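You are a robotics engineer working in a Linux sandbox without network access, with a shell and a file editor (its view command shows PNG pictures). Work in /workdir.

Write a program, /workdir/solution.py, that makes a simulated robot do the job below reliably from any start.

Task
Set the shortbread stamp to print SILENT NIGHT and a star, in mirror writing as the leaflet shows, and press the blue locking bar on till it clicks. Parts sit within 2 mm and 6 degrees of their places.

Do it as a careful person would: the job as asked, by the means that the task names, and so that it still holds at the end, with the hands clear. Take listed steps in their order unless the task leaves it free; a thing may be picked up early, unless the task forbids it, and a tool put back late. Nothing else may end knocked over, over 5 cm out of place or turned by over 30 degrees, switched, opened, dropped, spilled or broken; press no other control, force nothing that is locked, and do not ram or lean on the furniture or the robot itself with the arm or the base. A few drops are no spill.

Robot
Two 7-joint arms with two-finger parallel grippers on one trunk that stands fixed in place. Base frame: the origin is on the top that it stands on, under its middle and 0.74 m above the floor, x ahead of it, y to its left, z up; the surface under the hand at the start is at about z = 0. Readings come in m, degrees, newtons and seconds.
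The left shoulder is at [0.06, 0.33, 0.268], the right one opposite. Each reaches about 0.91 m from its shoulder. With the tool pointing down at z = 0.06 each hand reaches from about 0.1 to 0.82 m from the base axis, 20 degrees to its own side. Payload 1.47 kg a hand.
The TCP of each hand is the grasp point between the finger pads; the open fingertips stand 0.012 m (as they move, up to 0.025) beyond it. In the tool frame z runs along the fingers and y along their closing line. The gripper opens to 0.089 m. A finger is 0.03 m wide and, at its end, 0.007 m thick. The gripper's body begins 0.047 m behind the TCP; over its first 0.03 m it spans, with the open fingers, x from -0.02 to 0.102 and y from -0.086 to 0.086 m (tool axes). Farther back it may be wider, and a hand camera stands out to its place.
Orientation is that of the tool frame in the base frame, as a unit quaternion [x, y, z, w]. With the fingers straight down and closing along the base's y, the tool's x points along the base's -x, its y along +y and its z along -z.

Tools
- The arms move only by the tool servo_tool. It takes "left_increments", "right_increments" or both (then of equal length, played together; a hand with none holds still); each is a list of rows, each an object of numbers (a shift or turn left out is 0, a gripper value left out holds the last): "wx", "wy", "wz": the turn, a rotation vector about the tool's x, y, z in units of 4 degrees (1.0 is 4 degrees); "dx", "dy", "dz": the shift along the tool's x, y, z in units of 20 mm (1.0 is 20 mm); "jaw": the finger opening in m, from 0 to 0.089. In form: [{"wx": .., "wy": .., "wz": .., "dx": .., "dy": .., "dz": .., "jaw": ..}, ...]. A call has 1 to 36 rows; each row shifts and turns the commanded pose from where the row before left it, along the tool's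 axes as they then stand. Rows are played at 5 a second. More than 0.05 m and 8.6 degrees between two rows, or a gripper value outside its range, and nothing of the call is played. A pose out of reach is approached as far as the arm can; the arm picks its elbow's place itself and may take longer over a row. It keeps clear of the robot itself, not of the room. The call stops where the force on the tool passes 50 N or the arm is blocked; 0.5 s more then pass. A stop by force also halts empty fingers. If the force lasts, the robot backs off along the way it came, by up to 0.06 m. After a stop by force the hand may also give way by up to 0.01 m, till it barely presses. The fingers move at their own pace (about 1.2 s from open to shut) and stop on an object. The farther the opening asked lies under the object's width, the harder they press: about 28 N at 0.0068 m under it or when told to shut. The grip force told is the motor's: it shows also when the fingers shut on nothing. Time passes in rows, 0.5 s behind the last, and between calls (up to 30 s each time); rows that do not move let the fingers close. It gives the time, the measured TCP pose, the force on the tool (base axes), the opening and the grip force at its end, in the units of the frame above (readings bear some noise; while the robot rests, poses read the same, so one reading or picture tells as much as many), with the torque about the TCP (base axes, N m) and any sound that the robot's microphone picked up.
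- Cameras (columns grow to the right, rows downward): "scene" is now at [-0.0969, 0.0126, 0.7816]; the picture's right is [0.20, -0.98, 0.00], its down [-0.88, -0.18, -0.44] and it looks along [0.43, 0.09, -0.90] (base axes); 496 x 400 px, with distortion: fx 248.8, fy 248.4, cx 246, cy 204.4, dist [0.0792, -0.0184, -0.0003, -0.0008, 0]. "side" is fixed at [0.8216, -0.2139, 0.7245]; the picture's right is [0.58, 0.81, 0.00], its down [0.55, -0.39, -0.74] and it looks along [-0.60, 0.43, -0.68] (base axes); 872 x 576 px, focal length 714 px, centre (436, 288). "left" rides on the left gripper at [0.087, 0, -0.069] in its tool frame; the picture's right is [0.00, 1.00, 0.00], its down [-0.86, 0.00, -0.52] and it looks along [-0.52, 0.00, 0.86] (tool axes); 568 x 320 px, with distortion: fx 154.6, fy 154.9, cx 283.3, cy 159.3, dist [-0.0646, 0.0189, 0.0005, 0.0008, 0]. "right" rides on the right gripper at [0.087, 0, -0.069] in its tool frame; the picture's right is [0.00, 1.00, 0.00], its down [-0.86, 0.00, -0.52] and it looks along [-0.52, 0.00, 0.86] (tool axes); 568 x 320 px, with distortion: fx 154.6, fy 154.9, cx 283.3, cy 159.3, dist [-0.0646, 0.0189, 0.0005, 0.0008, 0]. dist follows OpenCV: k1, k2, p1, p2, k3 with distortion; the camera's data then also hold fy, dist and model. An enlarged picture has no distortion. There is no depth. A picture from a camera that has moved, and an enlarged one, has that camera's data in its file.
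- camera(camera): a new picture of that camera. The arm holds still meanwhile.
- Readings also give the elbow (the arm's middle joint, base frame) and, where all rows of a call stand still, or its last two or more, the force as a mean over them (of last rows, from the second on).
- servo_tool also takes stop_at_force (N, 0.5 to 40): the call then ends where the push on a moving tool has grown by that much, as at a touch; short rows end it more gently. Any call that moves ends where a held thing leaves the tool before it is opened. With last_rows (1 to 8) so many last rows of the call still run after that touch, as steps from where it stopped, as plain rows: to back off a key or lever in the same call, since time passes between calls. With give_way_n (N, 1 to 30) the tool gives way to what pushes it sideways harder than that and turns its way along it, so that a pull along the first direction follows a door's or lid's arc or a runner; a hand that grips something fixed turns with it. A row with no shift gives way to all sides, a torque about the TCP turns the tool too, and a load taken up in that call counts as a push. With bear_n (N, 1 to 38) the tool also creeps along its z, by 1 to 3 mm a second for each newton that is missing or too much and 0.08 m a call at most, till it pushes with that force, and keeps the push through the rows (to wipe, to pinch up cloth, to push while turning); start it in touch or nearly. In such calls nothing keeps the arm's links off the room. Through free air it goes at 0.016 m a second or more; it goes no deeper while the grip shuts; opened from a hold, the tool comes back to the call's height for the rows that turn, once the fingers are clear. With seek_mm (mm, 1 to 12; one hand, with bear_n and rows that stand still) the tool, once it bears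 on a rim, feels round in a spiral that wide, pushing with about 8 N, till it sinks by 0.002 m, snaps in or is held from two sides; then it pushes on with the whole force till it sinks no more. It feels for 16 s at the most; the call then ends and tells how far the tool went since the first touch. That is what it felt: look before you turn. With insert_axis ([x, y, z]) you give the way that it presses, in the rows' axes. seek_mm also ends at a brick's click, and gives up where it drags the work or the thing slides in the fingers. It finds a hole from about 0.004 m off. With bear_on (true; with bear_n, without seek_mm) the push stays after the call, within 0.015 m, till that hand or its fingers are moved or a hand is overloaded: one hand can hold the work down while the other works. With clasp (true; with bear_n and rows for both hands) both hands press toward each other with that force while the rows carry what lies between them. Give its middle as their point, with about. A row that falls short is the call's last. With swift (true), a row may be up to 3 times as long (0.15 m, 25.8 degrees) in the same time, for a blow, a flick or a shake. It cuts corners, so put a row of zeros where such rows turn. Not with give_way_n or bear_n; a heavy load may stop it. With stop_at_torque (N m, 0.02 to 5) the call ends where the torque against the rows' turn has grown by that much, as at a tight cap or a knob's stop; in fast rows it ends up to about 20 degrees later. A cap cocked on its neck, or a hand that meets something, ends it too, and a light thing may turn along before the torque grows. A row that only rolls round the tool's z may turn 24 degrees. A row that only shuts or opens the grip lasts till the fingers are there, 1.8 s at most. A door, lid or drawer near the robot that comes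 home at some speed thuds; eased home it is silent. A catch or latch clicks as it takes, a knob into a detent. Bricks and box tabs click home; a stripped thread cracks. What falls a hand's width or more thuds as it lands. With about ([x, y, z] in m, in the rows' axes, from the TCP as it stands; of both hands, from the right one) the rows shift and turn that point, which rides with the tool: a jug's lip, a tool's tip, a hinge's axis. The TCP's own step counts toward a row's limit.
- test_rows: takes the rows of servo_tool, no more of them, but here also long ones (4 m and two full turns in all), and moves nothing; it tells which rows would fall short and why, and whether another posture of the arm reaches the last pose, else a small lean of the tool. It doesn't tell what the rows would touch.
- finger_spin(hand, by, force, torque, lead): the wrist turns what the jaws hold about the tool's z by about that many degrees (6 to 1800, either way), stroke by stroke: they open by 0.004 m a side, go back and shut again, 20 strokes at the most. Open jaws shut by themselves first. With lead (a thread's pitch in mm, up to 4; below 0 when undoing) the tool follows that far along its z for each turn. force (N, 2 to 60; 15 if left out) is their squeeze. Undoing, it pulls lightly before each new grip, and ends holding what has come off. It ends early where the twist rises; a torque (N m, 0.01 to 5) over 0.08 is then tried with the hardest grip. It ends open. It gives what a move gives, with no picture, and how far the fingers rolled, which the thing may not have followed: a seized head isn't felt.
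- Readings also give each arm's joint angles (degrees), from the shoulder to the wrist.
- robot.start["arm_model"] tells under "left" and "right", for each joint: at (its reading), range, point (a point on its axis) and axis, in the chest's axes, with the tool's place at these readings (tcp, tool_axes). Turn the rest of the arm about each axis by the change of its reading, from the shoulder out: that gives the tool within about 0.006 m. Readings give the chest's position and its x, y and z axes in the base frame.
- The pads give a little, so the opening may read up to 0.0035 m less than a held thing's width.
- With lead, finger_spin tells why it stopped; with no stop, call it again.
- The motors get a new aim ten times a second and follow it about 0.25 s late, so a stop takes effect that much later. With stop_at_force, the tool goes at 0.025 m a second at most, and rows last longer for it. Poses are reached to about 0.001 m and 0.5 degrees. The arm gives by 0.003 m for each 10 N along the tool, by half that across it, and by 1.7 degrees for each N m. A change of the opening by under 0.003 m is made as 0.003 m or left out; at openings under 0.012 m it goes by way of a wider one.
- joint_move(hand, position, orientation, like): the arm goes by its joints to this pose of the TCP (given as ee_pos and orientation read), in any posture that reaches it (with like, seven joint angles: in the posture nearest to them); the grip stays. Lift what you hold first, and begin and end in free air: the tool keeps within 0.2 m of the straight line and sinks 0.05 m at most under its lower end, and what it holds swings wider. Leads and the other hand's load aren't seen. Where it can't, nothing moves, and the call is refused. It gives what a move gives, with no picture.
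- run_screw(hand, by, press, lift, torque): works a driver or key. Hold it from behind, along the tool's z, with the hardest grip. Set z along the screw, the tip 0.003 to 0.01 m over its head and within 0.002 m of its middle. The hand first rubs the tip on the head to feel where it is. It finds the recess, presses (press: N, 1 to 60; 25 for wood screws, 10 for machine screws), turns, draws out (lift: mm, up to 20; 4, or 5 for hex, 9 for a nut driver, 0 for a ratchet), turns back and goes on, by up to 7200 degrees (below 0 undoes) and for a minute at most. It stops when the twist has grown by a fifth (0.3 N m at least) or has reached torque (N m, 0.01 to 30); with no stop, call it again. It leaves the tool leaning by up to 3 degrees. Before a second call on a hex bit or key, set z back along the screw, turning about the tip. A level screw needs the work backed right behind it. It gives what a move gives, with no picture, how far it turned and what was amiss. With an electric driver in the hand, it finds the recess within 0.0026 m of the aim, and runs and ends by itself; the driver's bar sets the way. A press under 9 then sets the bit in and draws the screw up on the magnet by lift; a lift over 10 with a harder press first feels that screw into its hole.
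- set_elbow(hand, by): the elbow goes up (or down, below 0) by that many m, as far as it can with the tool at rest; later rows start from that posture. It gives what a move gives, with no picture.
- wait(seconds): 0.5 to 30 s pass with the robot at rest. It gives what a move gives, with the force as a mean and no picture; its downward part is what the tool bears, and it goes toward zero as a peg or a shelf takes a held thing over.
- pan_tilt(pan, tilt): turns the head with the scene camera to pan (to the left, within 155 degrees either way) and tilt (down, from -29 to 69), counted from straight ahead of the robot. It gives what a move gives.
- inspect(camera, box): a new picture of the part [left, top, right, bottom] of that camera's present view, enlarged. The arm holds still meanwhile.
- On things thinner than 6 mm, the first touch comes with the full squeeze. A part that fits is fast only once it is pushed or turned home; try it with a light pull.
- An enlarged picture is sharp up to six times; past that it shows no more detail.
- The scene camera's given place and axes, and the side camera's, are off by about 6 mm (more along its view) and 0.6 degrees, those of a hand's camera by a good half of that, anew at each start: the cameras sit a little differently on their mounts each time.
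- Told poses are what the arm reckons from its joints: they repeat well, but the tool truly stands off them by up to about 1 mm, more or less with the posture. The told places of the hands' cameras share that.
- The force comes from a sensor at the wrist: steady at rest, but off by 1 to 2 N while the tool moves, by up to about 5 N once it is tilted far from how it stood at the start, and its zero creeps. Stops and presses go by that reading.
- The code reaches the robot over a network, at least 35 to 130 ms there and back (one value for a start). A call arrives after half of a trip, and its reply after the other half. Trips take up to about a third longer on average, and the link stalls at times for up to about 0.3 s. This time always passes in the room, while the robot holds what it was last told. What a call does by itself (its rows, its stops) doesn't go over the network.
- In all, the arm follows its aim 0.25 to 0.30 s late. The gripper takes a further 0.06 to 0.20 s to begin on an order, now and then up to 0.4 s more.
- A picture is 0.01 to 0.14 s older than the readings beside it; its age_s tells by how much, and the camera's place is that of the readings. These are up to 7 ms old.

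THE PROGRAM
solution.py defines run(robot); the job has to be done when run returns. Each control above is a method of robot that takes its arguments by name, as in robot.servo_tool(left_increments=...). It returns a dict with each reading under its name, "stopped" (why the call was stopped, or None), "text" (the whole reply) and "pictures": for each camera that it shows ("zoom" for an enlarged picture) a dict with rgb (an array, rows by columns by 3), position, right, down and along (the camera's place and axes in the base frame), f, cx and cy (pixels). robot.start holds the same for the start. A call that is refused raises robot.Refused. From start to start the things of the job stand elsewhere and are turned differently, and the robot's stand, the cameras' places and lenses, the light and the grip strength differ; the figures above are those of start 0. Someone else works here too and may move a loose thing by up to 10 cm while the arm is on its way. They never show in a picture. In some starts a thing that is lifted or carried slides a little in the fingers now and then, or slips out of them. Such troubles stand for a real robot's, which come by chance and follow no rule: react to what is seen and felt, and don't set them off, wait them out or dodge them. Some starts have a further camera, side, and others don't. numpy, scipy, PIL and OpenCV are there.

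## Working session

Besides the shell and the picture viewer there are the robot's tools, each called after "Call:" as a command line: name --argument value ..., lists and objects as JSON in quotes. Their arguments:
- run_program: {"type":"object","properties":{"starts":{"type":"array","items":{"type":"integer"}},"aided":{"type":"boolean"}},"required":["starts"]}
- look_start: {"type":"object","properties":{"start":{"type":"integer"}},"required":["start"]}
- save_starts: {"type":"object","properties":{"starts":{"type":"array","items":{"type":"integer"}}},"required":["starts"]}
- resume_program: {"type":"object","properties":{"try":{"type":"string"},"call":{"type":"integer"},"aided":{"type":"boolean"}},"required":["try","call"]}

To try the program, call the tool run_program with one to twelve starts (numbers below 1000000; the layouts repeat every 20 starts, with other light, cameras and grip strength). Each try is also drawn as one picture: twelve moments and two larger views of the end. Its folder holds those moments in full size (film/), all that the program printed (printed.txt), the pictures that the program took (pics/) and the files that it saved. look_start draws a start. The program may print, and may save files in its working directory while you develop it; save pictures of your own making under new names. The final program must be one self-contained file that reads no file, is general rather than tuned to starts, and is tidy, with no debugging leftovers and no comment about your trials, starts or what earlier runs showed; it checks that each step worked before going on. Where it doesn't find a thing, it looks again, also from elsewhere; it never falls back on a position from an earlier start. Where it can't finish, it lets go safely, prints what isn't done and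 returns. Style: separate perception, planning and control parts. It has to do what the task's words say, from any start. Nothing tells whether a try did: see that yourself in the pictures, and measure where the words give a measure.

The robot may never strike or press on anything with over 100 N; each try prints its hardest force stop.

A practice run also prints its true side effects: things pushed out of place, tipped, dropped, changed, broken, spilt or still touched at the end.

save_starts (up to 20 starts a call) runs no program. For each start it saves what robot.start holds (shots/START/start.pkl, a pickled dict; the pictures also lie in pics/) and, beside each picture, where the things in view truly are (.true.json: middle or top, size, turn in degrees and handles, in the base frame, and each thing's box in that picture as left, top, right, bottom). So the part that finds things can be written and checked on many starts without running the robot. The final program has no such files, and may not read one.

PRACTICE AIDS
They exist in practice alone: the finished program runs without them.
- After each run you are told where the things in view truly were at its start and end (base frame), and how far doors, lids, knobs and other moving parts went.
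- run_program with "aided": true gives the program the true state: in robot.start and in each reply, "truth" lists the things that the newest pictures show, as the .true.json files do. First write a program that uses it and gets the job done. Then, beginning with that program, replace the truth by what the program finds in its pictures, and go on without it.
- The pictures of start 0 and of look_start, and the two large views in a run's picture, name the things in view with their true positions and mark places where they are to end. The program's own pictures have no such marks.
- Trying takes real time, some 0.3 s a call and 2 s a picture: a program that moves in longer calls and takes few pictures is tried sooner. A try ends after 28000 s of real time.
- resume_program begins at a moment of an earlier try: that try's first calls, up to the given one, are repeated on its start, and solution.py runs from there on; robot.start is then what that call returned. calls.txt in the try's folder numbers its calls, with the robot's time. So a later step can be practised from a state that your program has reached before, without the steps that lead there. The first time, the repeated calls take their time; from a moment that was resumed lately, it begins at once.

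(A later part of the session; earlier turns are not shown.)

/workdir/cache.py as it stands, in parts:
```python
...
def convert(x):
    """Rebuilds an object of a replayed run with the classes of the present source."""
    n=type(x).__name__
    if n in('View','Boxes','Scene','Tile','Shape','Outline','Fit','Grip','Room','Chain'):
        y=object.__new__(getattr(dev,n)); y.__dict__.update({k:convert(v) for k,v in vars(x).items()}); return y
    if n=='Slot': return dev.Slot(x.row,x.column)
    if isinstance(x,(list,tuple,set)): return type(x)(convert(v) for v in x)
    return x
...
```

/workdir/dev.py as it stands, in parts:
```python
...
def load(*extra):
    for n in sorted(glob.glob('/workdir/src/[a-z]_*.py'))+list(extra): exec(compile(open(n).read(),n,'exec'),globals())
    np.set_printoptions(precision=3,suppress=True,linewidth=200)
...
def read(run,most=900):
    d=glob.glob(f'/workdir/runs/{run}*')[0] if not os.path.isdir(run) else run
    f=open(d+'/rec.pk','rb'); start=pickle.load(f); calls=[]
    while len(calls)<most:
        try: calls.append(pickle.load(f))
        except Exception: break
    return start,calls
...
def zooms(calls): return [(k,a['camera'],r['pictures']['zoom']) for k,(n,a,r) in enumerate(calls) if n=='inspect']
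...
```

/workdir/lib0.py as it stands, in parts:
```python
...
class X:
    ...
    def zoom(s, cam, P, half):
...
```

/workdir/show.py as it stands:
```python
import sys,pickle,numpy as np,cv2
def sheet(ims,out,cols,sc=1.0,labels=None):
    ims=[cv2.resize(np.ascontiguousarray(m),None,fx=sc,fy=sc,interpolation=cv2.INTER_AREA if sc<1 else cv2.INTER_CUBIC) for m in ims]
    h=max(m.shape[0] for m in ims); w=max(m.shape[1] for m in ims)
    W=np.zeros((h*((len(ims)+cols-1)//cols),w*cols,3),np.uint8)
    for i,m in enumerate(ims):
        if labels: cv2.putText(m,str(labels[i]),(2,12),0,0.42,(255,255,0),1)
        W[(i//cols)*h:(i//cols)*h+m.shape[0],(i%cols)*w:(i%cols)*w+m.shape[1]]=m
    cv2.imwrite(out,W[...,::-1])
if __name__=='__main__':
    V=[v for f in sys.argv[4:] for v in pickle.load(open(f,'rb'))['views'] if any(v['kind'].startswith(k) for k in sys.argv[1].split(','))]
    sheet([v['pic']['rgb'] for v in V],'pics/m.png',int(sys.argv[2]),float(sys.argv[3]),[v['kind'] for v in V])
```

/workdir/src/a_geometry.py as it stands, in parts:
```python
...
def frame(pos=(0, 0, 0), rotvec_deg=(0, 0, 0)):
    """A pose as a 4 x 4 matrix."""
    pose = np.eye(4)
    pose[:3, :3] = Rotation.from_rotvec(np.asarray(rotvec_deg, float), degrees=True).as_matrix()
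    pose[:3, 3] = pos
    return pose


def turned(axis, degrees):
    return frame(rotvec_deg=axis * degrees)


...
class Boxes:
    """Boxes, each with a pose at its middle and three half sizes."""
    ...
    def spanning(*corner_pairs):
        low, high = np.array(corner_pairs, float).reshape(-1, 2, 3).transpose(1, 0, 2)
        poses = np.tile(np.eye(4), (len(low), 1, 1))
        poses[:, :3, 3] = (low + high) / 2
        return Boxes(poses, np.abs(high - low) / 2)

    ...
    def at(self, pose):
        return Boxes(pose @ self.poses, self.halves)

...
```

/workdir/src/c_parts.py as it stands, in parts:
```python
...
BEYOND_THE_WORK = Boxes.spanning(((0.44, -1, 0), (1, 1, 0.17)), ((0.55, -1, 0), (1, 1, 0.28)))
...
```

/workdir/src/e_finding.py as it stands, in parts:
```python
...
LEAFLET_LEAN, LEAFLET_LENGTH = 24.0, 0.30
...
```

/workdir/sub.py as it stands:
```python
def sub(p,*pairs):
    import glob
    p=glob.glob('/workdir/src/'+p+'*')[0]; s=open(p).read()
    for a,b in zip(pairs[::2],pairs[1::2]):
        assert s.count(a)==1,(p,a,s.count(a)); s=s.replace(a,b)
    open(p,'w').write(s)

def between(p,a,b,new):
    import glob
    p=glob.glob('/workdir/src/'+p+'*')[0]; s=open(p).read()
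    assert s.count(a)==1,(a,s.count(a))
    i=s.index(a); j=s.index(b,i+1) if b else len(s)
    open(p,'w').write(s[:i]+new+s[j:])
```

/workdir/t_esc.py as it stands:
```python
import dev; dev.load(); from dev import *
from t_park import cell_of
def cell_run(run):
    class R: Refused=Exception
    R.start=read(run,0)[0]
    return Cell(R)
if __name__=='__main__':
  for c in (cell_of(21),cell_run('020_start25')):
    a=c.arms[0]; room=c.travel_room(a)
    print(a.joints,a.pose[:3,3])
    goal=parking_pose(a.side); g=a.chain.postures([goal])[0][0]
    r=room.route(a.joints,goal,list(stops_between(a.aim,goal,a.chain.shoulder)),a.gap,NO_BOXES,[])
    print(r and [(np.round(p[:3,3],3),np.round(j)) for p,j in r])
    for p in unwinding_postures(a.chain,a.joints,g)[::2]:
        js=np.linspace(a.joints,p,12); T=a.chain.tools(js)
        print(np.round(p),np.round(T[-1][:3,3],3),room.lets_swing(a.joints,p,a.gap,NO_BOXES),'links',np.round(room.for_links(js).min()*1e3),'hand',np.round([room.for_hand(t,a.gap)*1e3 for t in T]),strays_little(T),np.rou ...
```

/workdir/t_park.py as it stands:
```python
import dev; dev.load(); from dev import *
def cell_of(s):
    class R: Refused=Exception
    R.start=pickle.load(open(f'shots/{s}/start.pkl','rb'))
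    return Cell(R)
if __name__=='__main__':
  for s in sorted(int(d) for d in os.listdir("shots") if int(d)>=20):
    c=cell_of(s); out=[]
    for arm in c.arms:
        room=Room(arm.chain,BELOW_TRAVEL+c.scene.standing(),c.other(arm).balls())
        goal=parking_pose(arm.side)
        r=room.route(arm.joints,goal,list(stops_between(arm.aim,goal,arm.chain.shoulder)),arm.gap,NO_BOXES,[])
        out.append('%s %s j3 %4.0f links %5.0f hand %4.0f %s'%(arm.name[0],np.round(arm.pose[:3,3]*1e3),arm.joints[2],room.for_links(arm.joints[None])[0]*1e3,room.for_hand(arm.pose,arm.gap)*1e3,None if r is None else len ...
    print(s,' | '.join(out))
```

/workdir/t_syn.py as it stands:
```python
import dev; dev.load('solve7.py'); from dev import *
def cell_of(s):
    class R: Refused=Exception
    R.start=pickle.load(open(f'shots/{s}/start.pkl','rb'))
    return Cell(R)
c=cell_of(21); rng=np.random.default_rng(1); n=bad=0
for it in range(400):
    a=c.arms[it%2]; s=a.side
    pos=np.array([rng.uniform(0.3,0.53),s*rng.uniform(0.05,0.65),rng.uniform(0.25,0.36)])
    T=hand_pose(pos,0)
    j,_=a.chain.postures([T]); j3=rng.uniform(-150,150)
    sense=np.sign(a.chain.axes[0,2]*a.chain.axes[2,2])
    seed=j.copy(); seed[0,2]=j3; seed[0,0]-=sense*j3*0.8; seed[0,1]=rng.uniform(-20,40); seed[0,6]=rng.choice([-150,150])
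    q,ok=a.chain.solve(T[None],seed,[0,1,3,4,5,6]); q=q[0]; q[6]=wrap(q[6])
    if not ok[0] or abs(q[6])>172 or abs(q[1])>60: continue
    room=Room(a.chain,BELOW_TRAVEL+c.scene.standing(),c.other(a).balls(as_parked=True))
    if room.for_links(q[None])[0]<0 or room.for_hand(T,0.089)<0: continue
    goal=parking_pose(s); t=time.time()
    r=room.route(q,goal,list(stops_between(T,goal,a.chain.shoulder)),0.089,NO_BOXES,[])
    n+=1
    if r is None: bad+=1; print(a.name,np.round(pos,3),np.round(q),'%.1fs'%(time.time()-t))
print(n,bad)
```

```bash
cd /workdir && python3 - <<'E'
import json,glob
for s in list(range(20)):
    f=sorted(glob.glob(f'shots/{s}/**/*scene.true.json',recursive=True))
    if not f: continue
    d=json.load(open(f[0]))
    d=d if isinstance(d,list) else d.get('things',d)
    for t in (d if isinstance(d,list) else []):
        n=t.get('name','')
        if 'leaf' in n or 'stand' in n or 'easel' in n: print(s,{k:v for k,v in t.items() if k!='box'})
E
```

```text
0 {'name': 'shortbread stamp leaflet', 'centre': [0.564, 0.128, 0.133], 'size': [0.42, 0.193, 0.265], 'yaw': -91.0, 'tilt': 0, 'foot_top_z': [0.0, 0.265]}
1 {'name': 'shortbread stamp leaflet', 'centre': [0.562, -0.094, 0.133], 'size': [0.42, 0.193, 0.265], 'yaw': -90.0, 'tilt': 0, 'foot_top_z': [0.0, 0.265]}
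3 {'name': 'shortbread stamp leaflet', 'centre': [0.578, -0.026, 0.133], 'size': [0.42, 0.193, 0.265], 'yaw': -89.0, 'tilt': 0, 'foot_top_z': [0.0, 0.265]}
4 {'name': 'shortbread stamp leaflet', 'centre': [0.579, 0.043, 0.133], 'size': [0.42, 0.193, 0.265], 'yaw': -90.0, 'tilt': 0, 'foot_top_z': [0.0, 0.265]}
5 {'name': 'shortbread stamp leaflet', 'centre': [0.579, -0.024, 0.133], 'size': [0.42, 0.193, 0.265], 'yaw': -91.0, 'tilt': 0, 'foot_top_z': [0.0, 0.265]}
9 {'name': 'shortbread stamp leaflet', 'centre': [0.57, -0.05, 0.133], 'size': [0.42, 0.193, 0.265], 'yaw': -90.0, 'tilt': 0, 'foot_top_z': [0.0, 0.265]}
13 {'name': 'shortbread stamp leaflet', 'centre': [0.576, 0.195, 0.133], 'size': [0.42, 0.193, 0.265], 'yaw': -92.0, 'tilt': 0, 'foot_top_z': [0.0, 0.265]}
14 {'name': 'shortbread stamp leaflet', 'centre': [0.581, -0.004, 0.133], 'size': [0.42, 0.193, 0.265], 'yaw': -89.0, 'tilt': 0, 'foot_top_z': [0.0, 0.265]}
15 {'name': 'shortbread stamp leaflet', 'centre': [0.573, 0.118, 0.133], 'size': [0.42, 0.193, 0.265], 'yaw': -93.0, 'tilt': 0, 'foot_top_z': [0.0, 0.265]}
16 {'name': 'shortbread stamp leaflet', 'centre': [0.579, -0.004, 0.133], 'size': [0.42, 0.193, 0.265], 'yaw': -91.0, 'tilt': 0, 'foot_top_z': [0.0, 0.265]}
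17 {'name': 'shortbread stamp leaflet', 'centre': [0.578, 0.026, 0.133], 'size': [0.42, 0.193, 0.265], 'yaw': -91.0, 'tilt': 0, 'foot_top_z': [0.0, 0.265]}
18 {'name': 'shortbread stamp leaflet', 'centre': [0.567, 0.02, 0.133], 'size': [0.42, 0.193, 0.265], 'yaw': -90.0, 'tilt': 0, 'foot_top_z': [0.0, 0.265]}
19 {'name': 'shortbread stamp leaflet', 'centre': [0.584, 0.051, 0.133], 'size': [0.42, 0.193, 0.265], 'yaw': -89.0, 'tilt': 0, 'foot_top_z': [0.0, 0.265]}
```

```bash
cd /workdir && python3 - <<'E'
from sub import sub,between
sub('c_','''BEYOND_THE_WORK = Boxes.spanning(((0.44, -1, 0), (1, 1, 0.17)), ((0.55, -1, 0), (1, 1, 0.28)))
''','''LEAFLET_LEAN, LEAFLET_LENGTH = 24.0, 0.30


def leaflet_box(offset=0.445, slope=0.0, low=-0.7, high=0.7):
    """The leaning leaflet whose foot is on the line x = offset + slope * y; by default, all that it may take up."""
    pose = frame((offset, 0, 0)) @ turned(Z, -np.degrees(np.arctan(slope))) @ turned(Y, LEAFLET_LEAN)
    return Boxes.spanning(((0, low, 0), (0.1, high, LEAFLET_LENGTH))).at(pose)
''','default_factory=lambda: BEYOND_THE_WORK','default_factory=leaflet_box')
sub('e_','''LEAFLET_LEAN, LEAFLET_LENGTH = 24.0, 0.30


''','','''    slope, offset, low, high = 0.0, far_edge, -0.7, 0.7
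''','','''            (slope, offset), low, high = line, foot[straight, 1].min() - 0.02, foot[straight, 1].max() + 0.02
    pose = frame((offset, 0, 0)) @ turned(Z, -np.degrees(np.arctan(slope))) @ turned(Y, LEAFLET_LEAN)
    return Boxes.spanning(((0, low, 0), (0.1, high, LEAFLET_LENGTH))).at(pose)
''','''            return leaflet_box(line[1], line[0], foot[straight, 1].min() - 0.02, foot[straight, 1].max() + 0.02)
    return leaflet_box(far_edge)
''')
E
python3 t_esc.py; python3 t_syn.py; python3 t_park.py | grep None; python3 build.py rec.py; cat build.py; cat rec.py
```

```text
[ -86.    45.2  107.8  109.9  -42.7   88.  -149.5] [ 0.513 -0.356  0.283]
[(array([ 0.414, -0.652,  0.282]), array([-150.,    0.,  108.,  108.,    0.,   72., -150.])), (array([ 0.28, -0.53,  0.25]), array([-42., -35.,   0., 145.,   0.,  71.,  48.]))]
[ -86.    0.  108.  108.    0.   72. -150.] [ 0.504 -0.152  0.282] True links 5.0 hand [33. 38. 41. 44. 44. 44. 44. 44. 44. 42. 35. 20.] True [284. 290. 295. 299. 302. 303. 303. 301. 298. 294. 289. 282.]
[-118.    0.  108.  108.    0.   72. -150.] [ 0.53  -0.415  0.282] True links 5.0 hand [33. 36. 38. 38. 36. 33. 29. 23. 16.  8.  1. -6.] True [284. 290. 295. 299. 302. 303. 303. 301. 298. 294. 289. 282.]
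[-150.    0.  108.  108.    0.   72. -150.] [ 0.414 -0.652  0.282] True links 13.0 hand [33. 36. 39. 41. 44. 44. 44. 44. 44. 44. 44. 44.] True [284. 290. 295. 299. 302. 303. 303. 301. 298. 294. 289. 282.]
[ -84.5   32.2  101.3  112.4  -32.4   77.  -153.1] [ 0.522 -0.317  0.261]
[(array([ 0.414, -0.652,  0.282]), array([-144.,    0.,  101.,  108.,    0.,   72., -153.])), (array([ 0.28, -0.53,  0.25]), array([-42., -36.,   0., 145.,   0.,  71.,  48.]))]
[ -84.    0.  101.  108.    0.   72. -153.] [ 0.518 -0.192  0.282] True links 24.0 hand [15. 18. 20. 21. 22. 23. 24. 24. 23. 22. 21. 20.] True [261. 265. 269. 273. 276. 279. 281. 282. 283. 283. 283. 282.]
[-114.    0.  101.  108.    0.   72. -153.] [ 0.526 -0.435  0.282] True links 24.0 hand [15. 15. 14. 13. 12. 10.  8.  6.  3.  0. -3. -6.] True [261. 265. 269. 273. 276. 279. 281. 282. 283. 283. 283. 282.]
[-144.    0.  101.  108.    0.   72. -153.] [ 0.414 -0.652  0.282] True links 32.0 hand [15. 13. 13. 14. 17. 22. 28. 36. 40. 44. 44. 44.] True [261. 265. 269. 273. 276. 279. 281. 282. 283. 283. 283. 282.]
168 0
2224 lines
import sys,glob
mods=sorted(glob.glob('/workdir/src/[a-z]_*.py'))
src=''.join(open(m).read() for m in mods)
for extra in sys.argv[1:]: src+='\n\n'+open(extra).read()
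open('/workdir/solution.py','w').write(src)
compile(src,'solution.py','exec'); print(len(src.splitlines()),'lines')
import pickle, time, traceback
np.set_printoptions(precision=3, suppress=True, linewidth=200)
class Recorder:
    def __init__(s, robot):
        s._r = robot; s.start = robot.start; s.Refused = robot.Refused
        s._f = open('rec.pk', 'wb'); pickle.dump(dict(robot.start), s._f)
    def __getattr__(s, name):
        def call(**a):
            s._n = s.__dict__.get('_n', 0) + 1
            if s._n > 900: raise RuntimeError('too many calls')
            try: r = getattr(s._r, name)(**a)
            except s.Refused as e:
                pickle.dump((name, a, str(e)), s._f); raise
            pickle.dump((name, a, dict(r)), s._f); s._f.flush(); return r
        return call
_plain_run = run
def run(robot):
    t = time.time(); rec = Recorder(robot)
    try: _plain_run(rec)
    except Exception: print(traceback.format_exc()[-600:])
    print('wall %.0f cpu %.0f' % (time.time() - t, time.process_time()))
```

Call:
run_program --starts '[21,25,28,32,36,37,38,39]'

```text
start 21: the program ran to its end; ended at 452 s after 299 calls; force stops 0; side effects: none; picture: runs/021_start21/film.png
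truly, at the start (base frame, m): stamp plate middle [0.237, -0.055, 0.024], turned -133.0 degrees; letter s tile middle [0.376, -0.385, 0.021], turned 21.0 degrees; letter i tile middle [0.343, 0.2, 0.021], turned 125.0 degrees; letter l tile middle [0.293, 0.252, 0.021], turned 36.0 degrees; letter e tile middle [0.413, 0.159, 0.021], turned -136.0 degrees; letter n tile middle [0.19, -0.251, 0.021], turned 72.0 degrees; letter t tile middle [0.348, 0.097, 0.021], turned -18.0 degrees; letter n tile middle [0.237, -0.373, 0.021], turned -162.0 degrees; letter i tile middle [0.274, 0.2, 0.021], turned -171.0 degrees; letter g tile middle [0.388, -0.224, 0.021], turned -10.0 degrees; letter h tile middle [0.217, 0.158, 0.021], turned -116.0 degrees; letter t tile middle [0.248, 0.11, 0.021], turned 144.0 degrees; star tile middle [0.386, -0.326, 0.021], turned 10.0 degrees; locking bar middle [0.396, -0.059, 0.025], turned -91.0 degrees; shortbread stamp leaflet middle [0.562, -0.094, 0.133], turned -90.0 degrees; green work board middle [0.301, -0.057, 0.009], turned -91.0 degrees
truly, at the end (base frame, m): stamp plate middle [0.238, -0.053, 0.024], turned -132.0 degrees; letter s tile middle [0.218, -0.129, 0.031], turned 47.0 degrees; letter i tile middle [0.237, -0.108, 0.031], turned 47.0 degrees; letter l tile middle [0.256, -0.088, 0.031], turned -132.0 degrees; letter e tile middle [0.274, -0.066, 0.031], turned -132.0 degrees; letter n tile middle [0.293, -0.046, 0.031], turned 48.0 degrees; letter t tile middle [0.24, 0.002, 0.031], turned -132.0 degrees; letter n tile middle [0.165, -0.081, 0.031], turned 48.0 degrees; letter i tile middle [0.183, -0.06, 0.031], turned -132.0 degrees; letter g tile middle [0.202, -0.038, 0.031], turned -132.0 degrees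; letter h tile middle [0.221, -0.018, 0.031], turned -132.0 degrees; letter t tile middle [0.312, -0.025, 0.031], turned -133.0 degrees; star tile middle [0.259, 0.023, 0.031], turned 48.0 degrees; locking bar middle [0.238, -0.053, 0.033], turned 48.0 degrees; letter y tile middle [0.263, -0.312, 0.021], turned -12.0 degrees; letter o tile middle [0.265, -0.196, 0.021], turned -173.0 degrees
The stamp is set and its bar has clicked home.
wall 674 cpu 39

start 25: the program ran to its end; ended at 462 s after 334 calls; force stops 0; side effects: none; picture: runs/021_start25/film.png
truly, at the start (base frame, m): stamp plate middle [0.266, 0.006, 0.024], turned -90.0 degrees; letter s tile middle [0.343, -0.285, 0.021], turned 105.0 degrees; letter i tile middle [0.34, 0.271, 0.021], turned -26.0 degrees; letter l tile middle [0.15, 0.183, 0.015], turned 65.0 degrees; letter e tile middle [0.411, 0.17, 0.021], turned -47.0 degrees; letter n tile middle [0.337, -0.227, 0.021], turned 54.0 degrees; letter t tile middle [0.417, 0.107, 0.021], turned 50.0 degrees; letter n tile middle [0.372, -0.339, 0.021], turned 87.0 degrees; letter i tile middle [0.276, 0.31, 0.021], turned 111.0 degrees; letter g tile middle [0.348, -0.176, 0.021], turned -67.0 degrees; letter h tile middle [0.156, 0.223, 0.017], turned 45.0 degrees; letter t tile middle [0.384, 0.247, 0.021], turned -161.0 degrees; star tile middle [0.198, -0.298, 0.021], turned 37.0 degrees; locking bar middle [0.413, -0.063, 0.023], turned -81.0 degrees; shortbread stamp leaflet middle [0.579, -0.024, 0.133], turned -91.0 degrees; green work board middle [0.306, 0.006, 0.009], turned -90.0 degrees
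truly, at the end (base frame, m): stamp plate middle [0.266, 0.006, 0.024], turned -90.0 degrees; letter s tile middle [0.303, -0.063, 0.031], turned 90.0 degrees; letter i tile middle [0.302, -0.036, 0.031], turned -90.0 degrees; letter l tile middle [0.302, -0.007, 0.031], turned -90.0 degrees; letter e tile middle [0.303, 0.021, 0.031], turned -90.0 degrees; letter n tile middle [0.302, 0.048, 0.031], turned 90.0 degrees; letter t tile middle [0.23, 0.048, 0.031], turned -90.0 degrees; letter n tile middle [0.23, -0.064, 0.031], turned 90.0 degrees; letter i tile middle [0.23, -0.036, 0.031], turned 90.0 degrees; letter g tile middle [0.23, -0.008, 0.031], turned -90.0 degrees; letter h tile middle [0.23, 0.02, 0.031], turned -90.0 degrees; letter t tile middle [0.302, 0.076, 0.031], turned -90.0 degrees; star tile middle [0.23, 0.077, 0.031], turned 90.0 degrees; locking bar middle [0.266, 0.006, 0.033], turned -90.0 degrees; letter y tile middle [0.273, -0.25, 0.021], turned -10.0 degrees
The stamp is set and its bar has clicked home.
wall 698 cpu 41

start 28: the program ran to its end; ended at 479 s after 338 calls; force stops 0; side effects: none; picture: runs/021_start28/film.png
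truly, at the start (base frame, m): stamp plate middle [0.265, 0.1, 0.024], turned -90.0 degrees; letter s tile middle [0.213, -0.196, 0.021], turned -179.0 degrees; letter i tile middle [0.183, 0.246, 0.021], turned 9.0 degrees; letter l tile middle [0.262, 0.354, 0.021], turned 133.0 degrees; letter e tile middle [0.417, 0.242, 0.021], turned 125.0 degrees; letter n tile middle [0.167, -0.015, 0.021], turned -155.0 degrees; letter t tile middle [0.412, 0.293, 0.021], turned -106.0 degrees; letter n tile middle [0.169, -0.097, 0.021], turned 111.0 degrees; letter i tile middle [0.318, 0.429, 0.021], turned 153.0 degrees; letter g tile middle [0.295, -0.099, 0.021], turned 40.0 degrees; letter h tile middle [0.175, 0.368, 0.021], turned 25.0 degrees; letter t tile middle [0.24, 0.449, 0.021], turned -18.0 degrees; star tile middle [0.32, -0.148, 0.021], turned -14.0 degrees; locking bar middle [0.4, 0.1, 0.025], turned -90.0 degrees; shortbread stamp leaflet middle [0.582, 0.16, 0.133], turned -88.0 degrees; letter j tile middle [0.334, -0.04, 0.021], turned -175.0 degrees
truly, at the end (base frame, m): stamp plate middle [0.265, 0.1, 0.024], turned -90.0 degrees; letter s tile middle [0.302, 0.03, 0.031], turned -90.0 degrees; letter i tile middle [0.23, 0.058, 0.031], turned -90.0 degrees; letter l tile middle [0.302, 0.086, 0.031], turned -90.0 degrees; letter e tile middle [0.302, 0.114, 0.031], turned -90.0 degrees; letter n tile middle [0.302, 0.142, 0.031], turned -90.0 degrees; letter t tile middle [0.302, 0.17, 0.031], turned -90.0 degrees; letter n tile middle [0.23, 0.03, 0.031], turned 90.0 degrees; letter i tile middle [0.302, 0.058, 0.031], turned 90.0 degrees; letter g tile middle [0.23, 0.086, 0.031], turned -90.0 degrees; letter h tile middle [0.23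, 0.114, 0.031], turned -90.0 degrees; letter t tile middle [0.229, 0.142, 0.031], turned -89.0 degrees; star tile middle [0.229, 0.169, 0.031], turned 90.0 degrees; locking bar middle [0.265, 0.1, 0.033], turned -90.0 degrees; letter y tile middle [0.272, -0.156, 0.021], turned -10.0 degrees
The stamp is set and its bar has clicked home.
wall 718 cpu 45

start 32: the program ran to its end; ended at 503 s after 355 calls; force stops 0; side effects: none; picture: runs/021_start32/film.png
truly, at the start (base frame, m): stamp plate middle [0.254, 0.008, 0.024], turned -90.0 degrees; letter s tile middle [0.411, -0.248, 0.021], turned 118.0 degrees; letter i tile middle [0.261, 0.141, 0.021], turned 168.0 degrees; letter l tile middle [0.161, 0.239, 0.021], turned 64.0 degrees; letter e tile middle [0.352, 0.116, 0.021], turned 7.0 degrees; letter n tile middle [0.223, -0.223, 0.021], turned -169.0 degrees; letter t tile middle [0.407, 0.151, 0.021], turned 125.0 degrees; letter n tile middle [0.16, -0.285, 0.021], turned 107.0 degrees; letter i tile middle [0.302, 0.257, 0.021], turned 101.0 degrees; letter g tile middle [0.415, -0.183, 0.021], turned -103.0 degrees; letter h tile middle [0.257, 0.184, 0.021], turned -121.0 degrees; letter t tile middle [0.298, 0.329, 0.021], turned -2.0 degrees; star tile middle [0.254, -0.177, 0.021], turned 104.0 degrees; locking bar middle [0.389, 0.008, 0.025], turned -90.0 degrees; letter j tile middle [0.323, -0.132, 0.021], turned -175.0 degrees; shortbread stamp leaflet middle [0.556, 0.035, 0.133], turned -92.0 degrees
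truly, at the end (base frame, m): stamp plate middle [0.254, 0.009, 0.024], turned -90.0 degrees; letter s tile middle [0.29, -0.061, 0.031], turned 90.0 degrees; letter i tile middle [0.218, -0.033, 0.031], turned 90.0 degrees; letter l tile middle [0.29, -0.005, 0.031], turned -90.0 degrees; letter e tile middle [0.29, 0.023, 0.031], turned -90.0 degrees; letter n tile middle [0.29, 0.051, 0.031], turned -90.0 degrees; letter t tile middle [0.218, 0.051, 0.031], turned -90.0 degrees; letter n tile middle [0.218, -0.061, 0.031], turned 90.0 degrees; letter i tile middle [0.29, -0.033, 0.031], turned 90.0 degrees; letter g tile middle [0.218, -0.005, 0.031], turned -90.0 degrees; letter h tile middle [0.218, 0.023, 0.031], turned -90.0 degrees; letter t tile middle [0.29, 0.079, 0.031], turned -90.0 degrees; star tile middle [0.218, 0.079, 0.031], turned 90.0 degrees; locking bar middle [0.254, 0.009, 0.033], turned -90.0 degrees; letter y tile middle [0.261, -0.248, 0.021], turned -10.0 degrees
Trouble: the left arm did not get through: stopped (left hand): the held thing left the tool; the commanded pose is now the measured one.
Trouble: a tile is not where it was.
The stamp is set and its bar has clicked home.
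wall 738 cpu 50

start 36: the program ran to its end; ended at 591 s after 411 calls; force stops 0; side effects: none; picture: runs/021_start36/film.png
truly, at the start (base frame, m): stamp plate middle [0.221, -0.061, 0.024], turned 176.0 degrees; letter s tile middle [0.202, -0.368, 0.021], turned 37.0 degrees; letter i tile middle [0.292, 0.295, 0.021], turned 79.0 degrees; letter l tile middle [0.243, 0.236, 0.021], turned 109.0 degrees; letter e tile middle [0.436, 0.079, 0.021], turned -67.0 degrees; letter n tile middle [0.279, -0.379, 0.021], turned -31.0 degrees; letter t tile middle [0.421, 0.132, 0.021], turned -48.0 degrees; letter n tile middle [0.173, -0.273, 0.021], turned 107.0 degrees; letter i tile middle [0.322, 0.225, 0.021], turned 45.0 degrees; letter g tile middle [0.414, -0.169, 0.021], turned -81.0 degrees; letter h tile middle [0.233, 0.319, 0.015], turned -93.0 degrees; letter t tile middle [0.132, 0.127, 0.01], turned -14.0 degrees; star tile middle [0.278, -0.233, 0.021], turned -70.0 degrees; locking bar middle [0.4, -0.042, 0.025], turned -89.0 degrees; letter j tile middle [0.335, -0.183, 0.021], turned -175.0 degrees; shortbread stamp leaflet middle [0.579, -0.004, 0.133], turned -91.0 degrees
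truly, at the end (base frame, m): stamp plate middle [0.222, -0.06, 0.024], turned 176.0 degrees; letter s tile middle [0.149, -0.091, 0.031], turned 176.0 degrees; letter i tile middle [0.183, -0.021, 0.031], turned -4.0 degrees; letter l tile middle [0.205, -0.095, 0.031], turned 176.0 degrees; letter e tile middle [0.234, -0.097, 0.031], turned 176.0 degrees; letter n tile middle [0.154, -0.02, 0.031], turned -3.0 degrees; letter t tile middle [0.29, -0.101, 0.031], turned 176.0 degrees; letter n tile middle [0.261, -0.099, 0.031], turned 176.0 degrees; letter i tile middle [0.178, -0.093, 0.031], turned -4.0 degrees; letter g tile middle [0.21, -0.023, 0.031], turned 177.0 degrees; letter h tile middle [0.238, -0.025, 0.031], turned 176.0 degrees; letter t tile middle [0.266, -0.027, 0.031], turned 177.0 degrees; star tile middle [0.294, -0.028, 0.031], turned -4.0 degrees; locking bar middle [0.222, -0.06, 0.033], turned -4.0 degrees; letter y tile middle [0.274, -0.299, 0.021], turned -10.0 degrees; letter o tile middle [0.273, -0.183, 0.021], turned -172.0 degrees
Trouble: a tile is not where it was.
The stamp is set and its bar has clicked home.
wall 892 cpu 58

start 37: the program ran to its end; ended at 519 s after 370 calls; force stops 0; side effects: none; picture: runs/021_start37/film.png
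truly, at the start (base frame, m): stamp plate middle [0.252, 0.002, 0.024], turned 3.0 degrees; letter s tile middle [0.227, -0.159, 0.021], turned 24.0 degrees; letter i tile middle [0.415, 0.255, 0.021], turned 93.0 degrees; letter l tile middle [0.278, 0.132, 0.021], turned -115.0 degrees; letter e tile middle [0.471, 0.146, 0.011], turned -94.0 degrees; letter n tile middle [0.349, -0.326, 0.021], turned -175.0 degrees; letter t tile middle [0.407, 0.162, 0.021], turned -163.0 degrees; letter n tile middle [0.29, -0.345, 0.021], turned 68.0 degrees; letter i tile middle [0.364, 0.271, 0.021], turned 81.0 degrees; letter g tile middle [0.436, -0.155, 0.021], turned -135.0 degrees; letter h tile middle [0.251, 0.311, 0.021], turned -133.0 degrees; letter t tile middle [0.234, 0.153, 0.021], turned 98.0 degrees; star tile middle [0.203, -0.291, 0.021], turned 87.0 degrees; locking bar middle [0.4, 0.0, 0.025], turned -90.0 degrees; letter j tile middle [0.334, -0.14, 0.021], turned -175.0 degrees; letter y tile middle [0.272, -0.256, 0.021], turned -10.0 degrees
truly, at the end (base frame, m): stamp plate middle [0.252, 0.002, 0.024], turned 4.0 degrees; letter s tile middle [0.32, 0.042, 0.031], turned 4.0 degrees; letter i tile middle [0.292, 0.04, 0.031], turned 3.0 degrees; letter l tile middle [0.264, 0.038, 0.031], turned 4.0 degrees; letter e tile middle [0.236, 0.037, 0.031], turned 3.0 degrees; letter n tile middle [0.208, 0.035, 0.031], turned -176.0 degrees; letter t tile middle [0.18, 0.034, 0.031], turned 3.0 degrees; letter n tile middle [0.325, -0.03, 0.031], turned -176.0 degrees; letter i tile middle [0.296, -0.032, 0.031], turned 3.0 degrees; letter g tile middle [0.269, -0.033, 0.031], turned 4.0 degrees; letter h tile middle [0.24, -0.035, 0.031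], turned -176.0 degrees; letter t tile middle [0.213, -0.037, 0.031], turned 4.0 degrees; star tile middle [0.185, -0.038, 0.031], turned -176.0 degrees; locking bar middle [0.252, 0.002, 0.033], turned -176.0 degrees; letter y tile middle [0.272, -0.256, 0.021], turned -10.0 degrees
Trouble: a tile is not where it was.
Trouble: the left arm did not get through: stopped (left hand): the held thing left the tool; the commanded pose is now the measured one.
The stamp is set and its bar has clicked home.
wall 770 cpu 54

start 38: the program ran to its end; ended at 454 s after 310 calls; force stops 0; side effects: none; picture: runs/021_start38/film.png
truly, at the start (base frame, m): stamp plate middle [0.224, -0.057, 0.024], turned 151.0 degrees; letter s tile middle [0.388, -0.312, 0.021], turned 175.0 degrees; letter i tile middle [0.393, 0.18, 0.021], turned -126.0 degrees; letter l tile middle [0.316, 0.223, 0.021], turned -8.0 degrees; letter e tile middle [0.31, 0.137, 0.021], turned -78.0 degrees; letter n tile middle [0.262, -0.252, 0.021], turned -129.0 degrees; letter t tile middle [0.422, 0.12, 0.021], turned -62.0 degrees; letter n tile middle [0.331, -0.34, 0.021], turned 9.0 degrees; letter i tile middle [0.326, 0.181, 0.021], turned -69.0 degrees; letter g tile middle [0.433, -0.216, 0.021], turned 64.0 degrees; letter h tile middle [0.208, 0.1, 0.021], turned 131.0 degrees; letter t tile middle [0.183, 0.212, 0.021], turned -169.0 degrees; star tile middle [0.205, -0.361, 0.021], turned -27.0 degrees; locking bar middle [0.4, -0.05, 0.025], turned -90.0 degrees; shortbread stamp leaflet middle [0.567, 0.02, 0.133], turned -90.0 degrees; green work board middle [0.305, -0.05, 0.009], turned -90.0 degrees
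truly, at the end (base frame, m): stamp plate middle [0.224, -0.057, 0.024], turned 151.0 degrees; letter s tile middle [0.145, -0.054, 0.031], turned 151.0 degrees; letter i tile middle [0.205, -0.005, 0.031], turned 151.0 degrees; letter l tile middle [0.194, -0.082, 0.031], turned 151.0 degrees; letter e tile middle [0.219, -0.095, 0.031], turned 151.0 degrees; letter n tile middle [0.181, 0.009, 0.031], turned 151.0 degrees; letter t tile middle [0.268, -0.122, 0.031], turned 151.0 degrees; letter n tile middle [0.244, -0.109, 0.031], turned 151.0 degrees; letter i tile middle [0.171, -0.068, 0.031], turned -29.0 degrees; letter g tile middle [0.23, -0.018, 0.031], turned 151.0 degrees; letter h tile middle [0.254, -0.032, 0.031], turned 151.0 degrees; letter t tile middle [0.279, -0.046, 0.031], turned 151.0 degrees; star tile middle [0.303, -0.059, 0.031], turned -29.0 degrees; locking bar middle [0.224, -0.057, 0.033], turned -29.0 degrees; letter y tile middle [0.272, -0.306, 0.021], turned -10.0 degrees; letter o tile middle [0.272, -0.19, 0.021], turned -172.0 degrees
The stamp is set and its bar has clicked home.
wall 684 cpu 45

start 39: the program ran to its end; ended at 522 s after 366 calls; force stops 0; side effects: none; picture: runs/021_start39/film.png
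truly, at the start (base frame, m): stamp plate middle [0.265, 0.05, 0.024], turned -91.0 degrees; letter s tile middle [0.215, -0.193, 0.021], turned 126.0 degrees; letter i tile middle [0.133, -0.067, 0.01], turned -177.0 degrees; letter l tile middle [0.252, 0.381, 0.021], turned -116.0 degrees; letter e tile middle [0.353, 0.246, 0.021], turned -157.0 degrees; letter n tile middle [0.37, -0.216, 0.021], turned 97.0 degrees; letter t tile middle [0.344, -0.138, 0.021], turned 120.0 degrees; letter n tile middle [0.418, -0.224, 0.021], turned -142.0 degrees; letter i tile middle [0.298, 0.285, 0.021], turned -176.0 degrees; letter g tile middle [0.414, -0.092, 0.021], turned -129.0 degrees; letter h tile middle [0.31, 0.365, 0.021], turned 72.0 degrees; letter t tile middle [0.224, 0.28, 0.021], turned -107.0 degrees; star tile middle [0.188, -0.241, 0.021], turned -45.0 degrees; locking bar middle [0.4, 0.048, 0.025], turned -91.0 degrees; shortbread stamp leaflet middle [0.584, 0.051, 0.133], turned -89.0 degrees; green work board middle [0.305, 0.05, 0.009], turned -91.0 degrees
truly, at the end (base frame, m): stamp plate middle [0.265, 0.049, 0.024], turned -91.0 degrees; letter s tile middle [0.299, -0.023, 0.031], turned 89.0 degrees; letter i tile middle [0.228, 0.008, 0.031], turned -92.0 degrees; letter l tile middle [0.301, 0.034, 0.031], turned -91.0 degrees; letter e tile middle [0.302, 0.061, 0.031], turned -91.0 degrees; letter n tile middle [0.227, -0.02, 0.031], turned 89.0 degrees; letter t tile middle [0.303, 0.117, 0.031], turned -91.0 degrees; letter n tile middle [0.302, 0.09, 0.031], turned -91.0 degrees; letter i tile middle [0.3, 0.006, 0.031], turned 89.0 degrees; letter g tile middle [0.229, 0.035, 0.031], turned -91.0 degrees; letter h tile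 middle [0.23, 0.064, 0.031], turned 89.0 degrees; letter t tile middle [0.23, 0.092, 0.031], turned -91.0 degrees; star tile middle [0.231, 0.119, 0.031], turned 89.0 degrees; locking bar middle [0.265, 0.049, 0.033], turned -91.0 degrees; letter y tile middle [0.267, -0.206, 0.021], turned -11.0 degrees
Trouble: a tile is not where it was.
The stamp is set and its bar has clicked home.
wall 796 cpu 59
```

View /workdir/runs/021_start25/film.png

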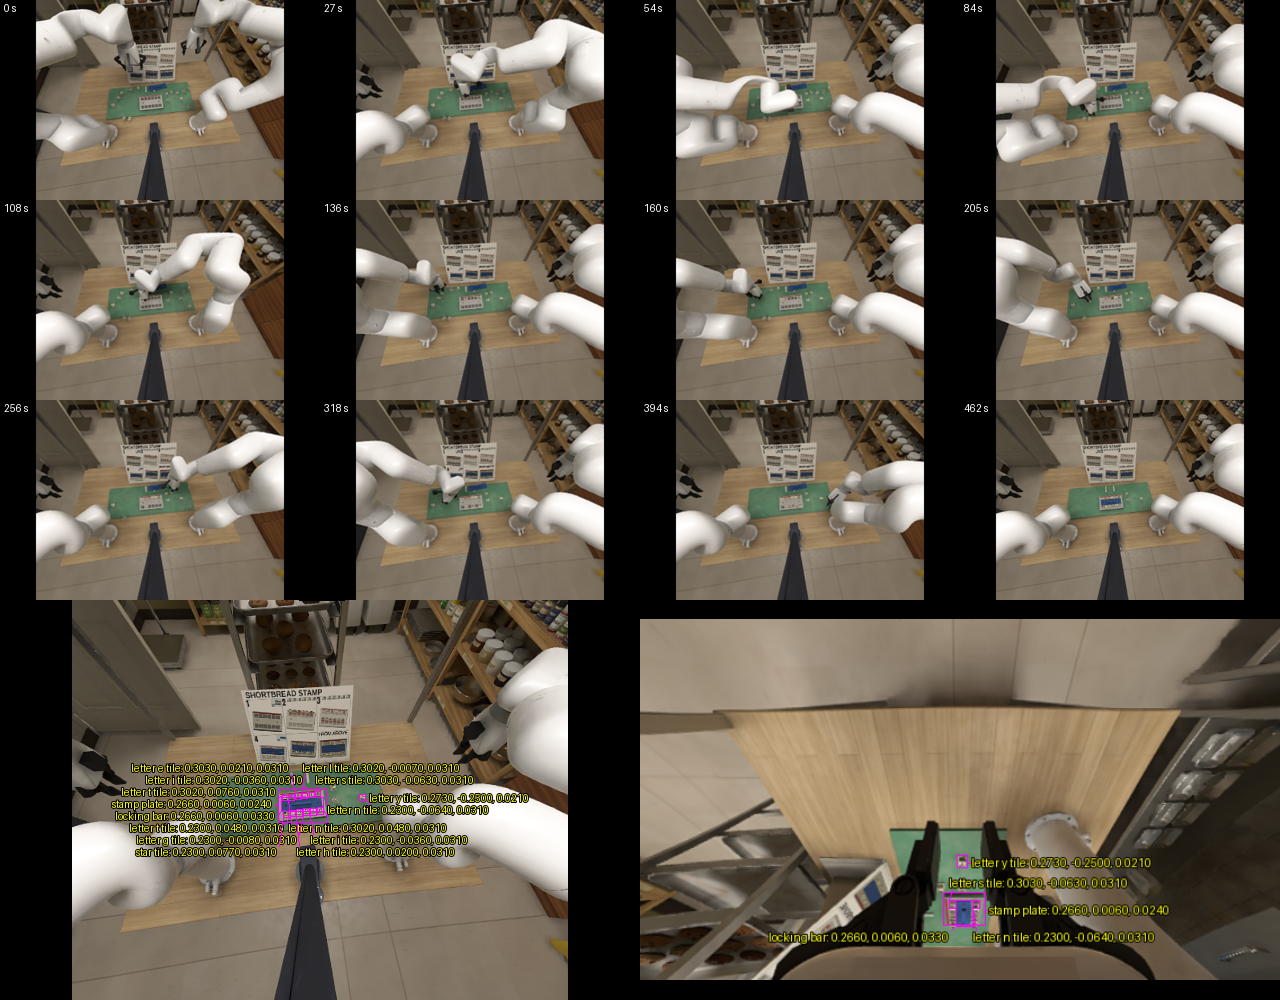

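```bash
cd /workdir && ls pics | head -80; ls runs | tail -30; ls runs/021_start25; du -sh runs; df -h . | tail -1
```

```text
m.png
m1.png
m2.png
sides.png
014_start17
014_start18
014_start9
015_start18
015_start8
016_start17
017_start0
017_start13
017_start2
017_start3
018_start25
018_start29
018_start33
018_start4
018_start6
018_start7
020_start11
020_start15
020_start21
020_start25
020_start30
020_start34
021_start21
021_start25
021_start28
021_start32
021_start36
021_start37
021_start38
021_start39
calls.txt
film
film.png
pics
printed.txt
rec.pk
solution.py
5.4G	runs
/dev/vda        252G  7.2G   75G   9% /
```

```bash
cd /workdir && ls runs | head -12; ls runs/001*/pics | head -30; ls runs/021_start25/pics | tail -8; ls *.py *.md 2>/dev/null
```

```text
002_start8
003_start8
004_start8
005_start10
005_start12
005_start8
006_start8
006_start9
007_start12
007_start18
008_start12
009_start12
351_zoom.json
351_zoom.png
354_zoom.json
354_zoom.png
361_zoom.json
361_zoom.png
362_zoom.json
362_zoom.png
build.py
cache.py
calls.py
collect.py
dev.py
exp1.py
exp2.py
exp3.py
exp4.py
exp5.py
exp6.py
exp7.py
fmt2.py
lib0.py
mont.py
rec.py
show.py
solution.py
solve7.py
state.py
sub.py
t.py
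t2.py
t_dims.py
t_esc.py
t_glyph.py
t_held.py
t_held2.py
t_kin.py
t_park.py
t_plate.py
t_plate2.py
t_seated.py
t_spots.py
t_study.py
t_syn.py
t_tile.py
t_track.py
trace.pyls: cannot access 'runs/001*/pics': No such file or directory
```

```bash
cd /workdir && for d in runs/00[2-6]*; do echo $d $(ls $d/pics | wc -l); done; python3 - <<'E'
import dev; dev.load(); from dev import *
from PIL import Image
fs=sorted(glob.glob('runs/002_start8/pics/*zoom.png'))
print(len(fs))
ims=[np.array(Image.open(f).convert('RGB')) for f in fs[:12]]
sheet(ims,'pics/m.png',3,0.8,[os.path.basename(f) for f in fs[:12]])
E
```

```text
runs/002_start8 28
runs/003_start8 38
runs/004_start8 16
runs/005_start10 8
runs/005_start12 8
runs/005_start8 8
runs/006_start8 106
runs/006_start9 108
5
```

View /workdir/pics/m.png

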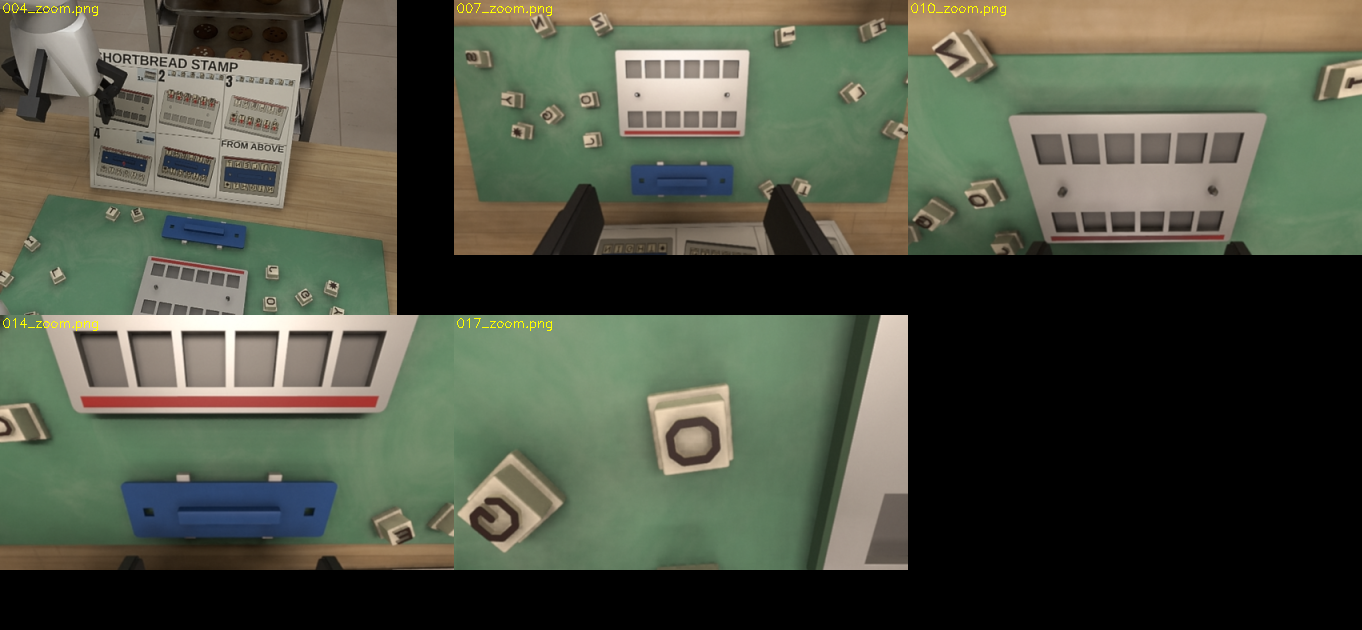

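```bash
cd /workdir && python3 - <<'E'
import dev; dev.load(); from dev import *
from PIL import Image
fs=sorted(glob.glob('runs/003_start8/pics/*zoom.png'))
print(fs)
ims=[np.array(Image.open(f).convert('RGB')) for f in fs[:9]]
st,calls=read('021_start25'); z=zooms(calls)
ims+= [p['rgb'] for k,c,p in z[-7:-1]]
sheet(ims,'pics/m.png',3,0.8,[os.path.basename(f) for f in fs[:9]]+[str(k) for k,c,p in z[-7:-1]])
E
```

```text
['runs/003_start8/pics/005_zoom.png', 'runs/003_start8/pics/006_zoom.png', 'runs/003_start8/pics/007_zoom.png', 'runs/003_start8/pics/008_zoom.png', 'runs/003_start8/pics/009_zoom.png', 'runs/003_start8/pics/010_zoom.png', 'runs/003_start8/pics/017_zoom.png', 'runs/003_start8/pics/020_zoom.png', 'runs/003_start8/pics/024_zoom.png', 'runs/003_start8/pics/027_zoom.png']
```

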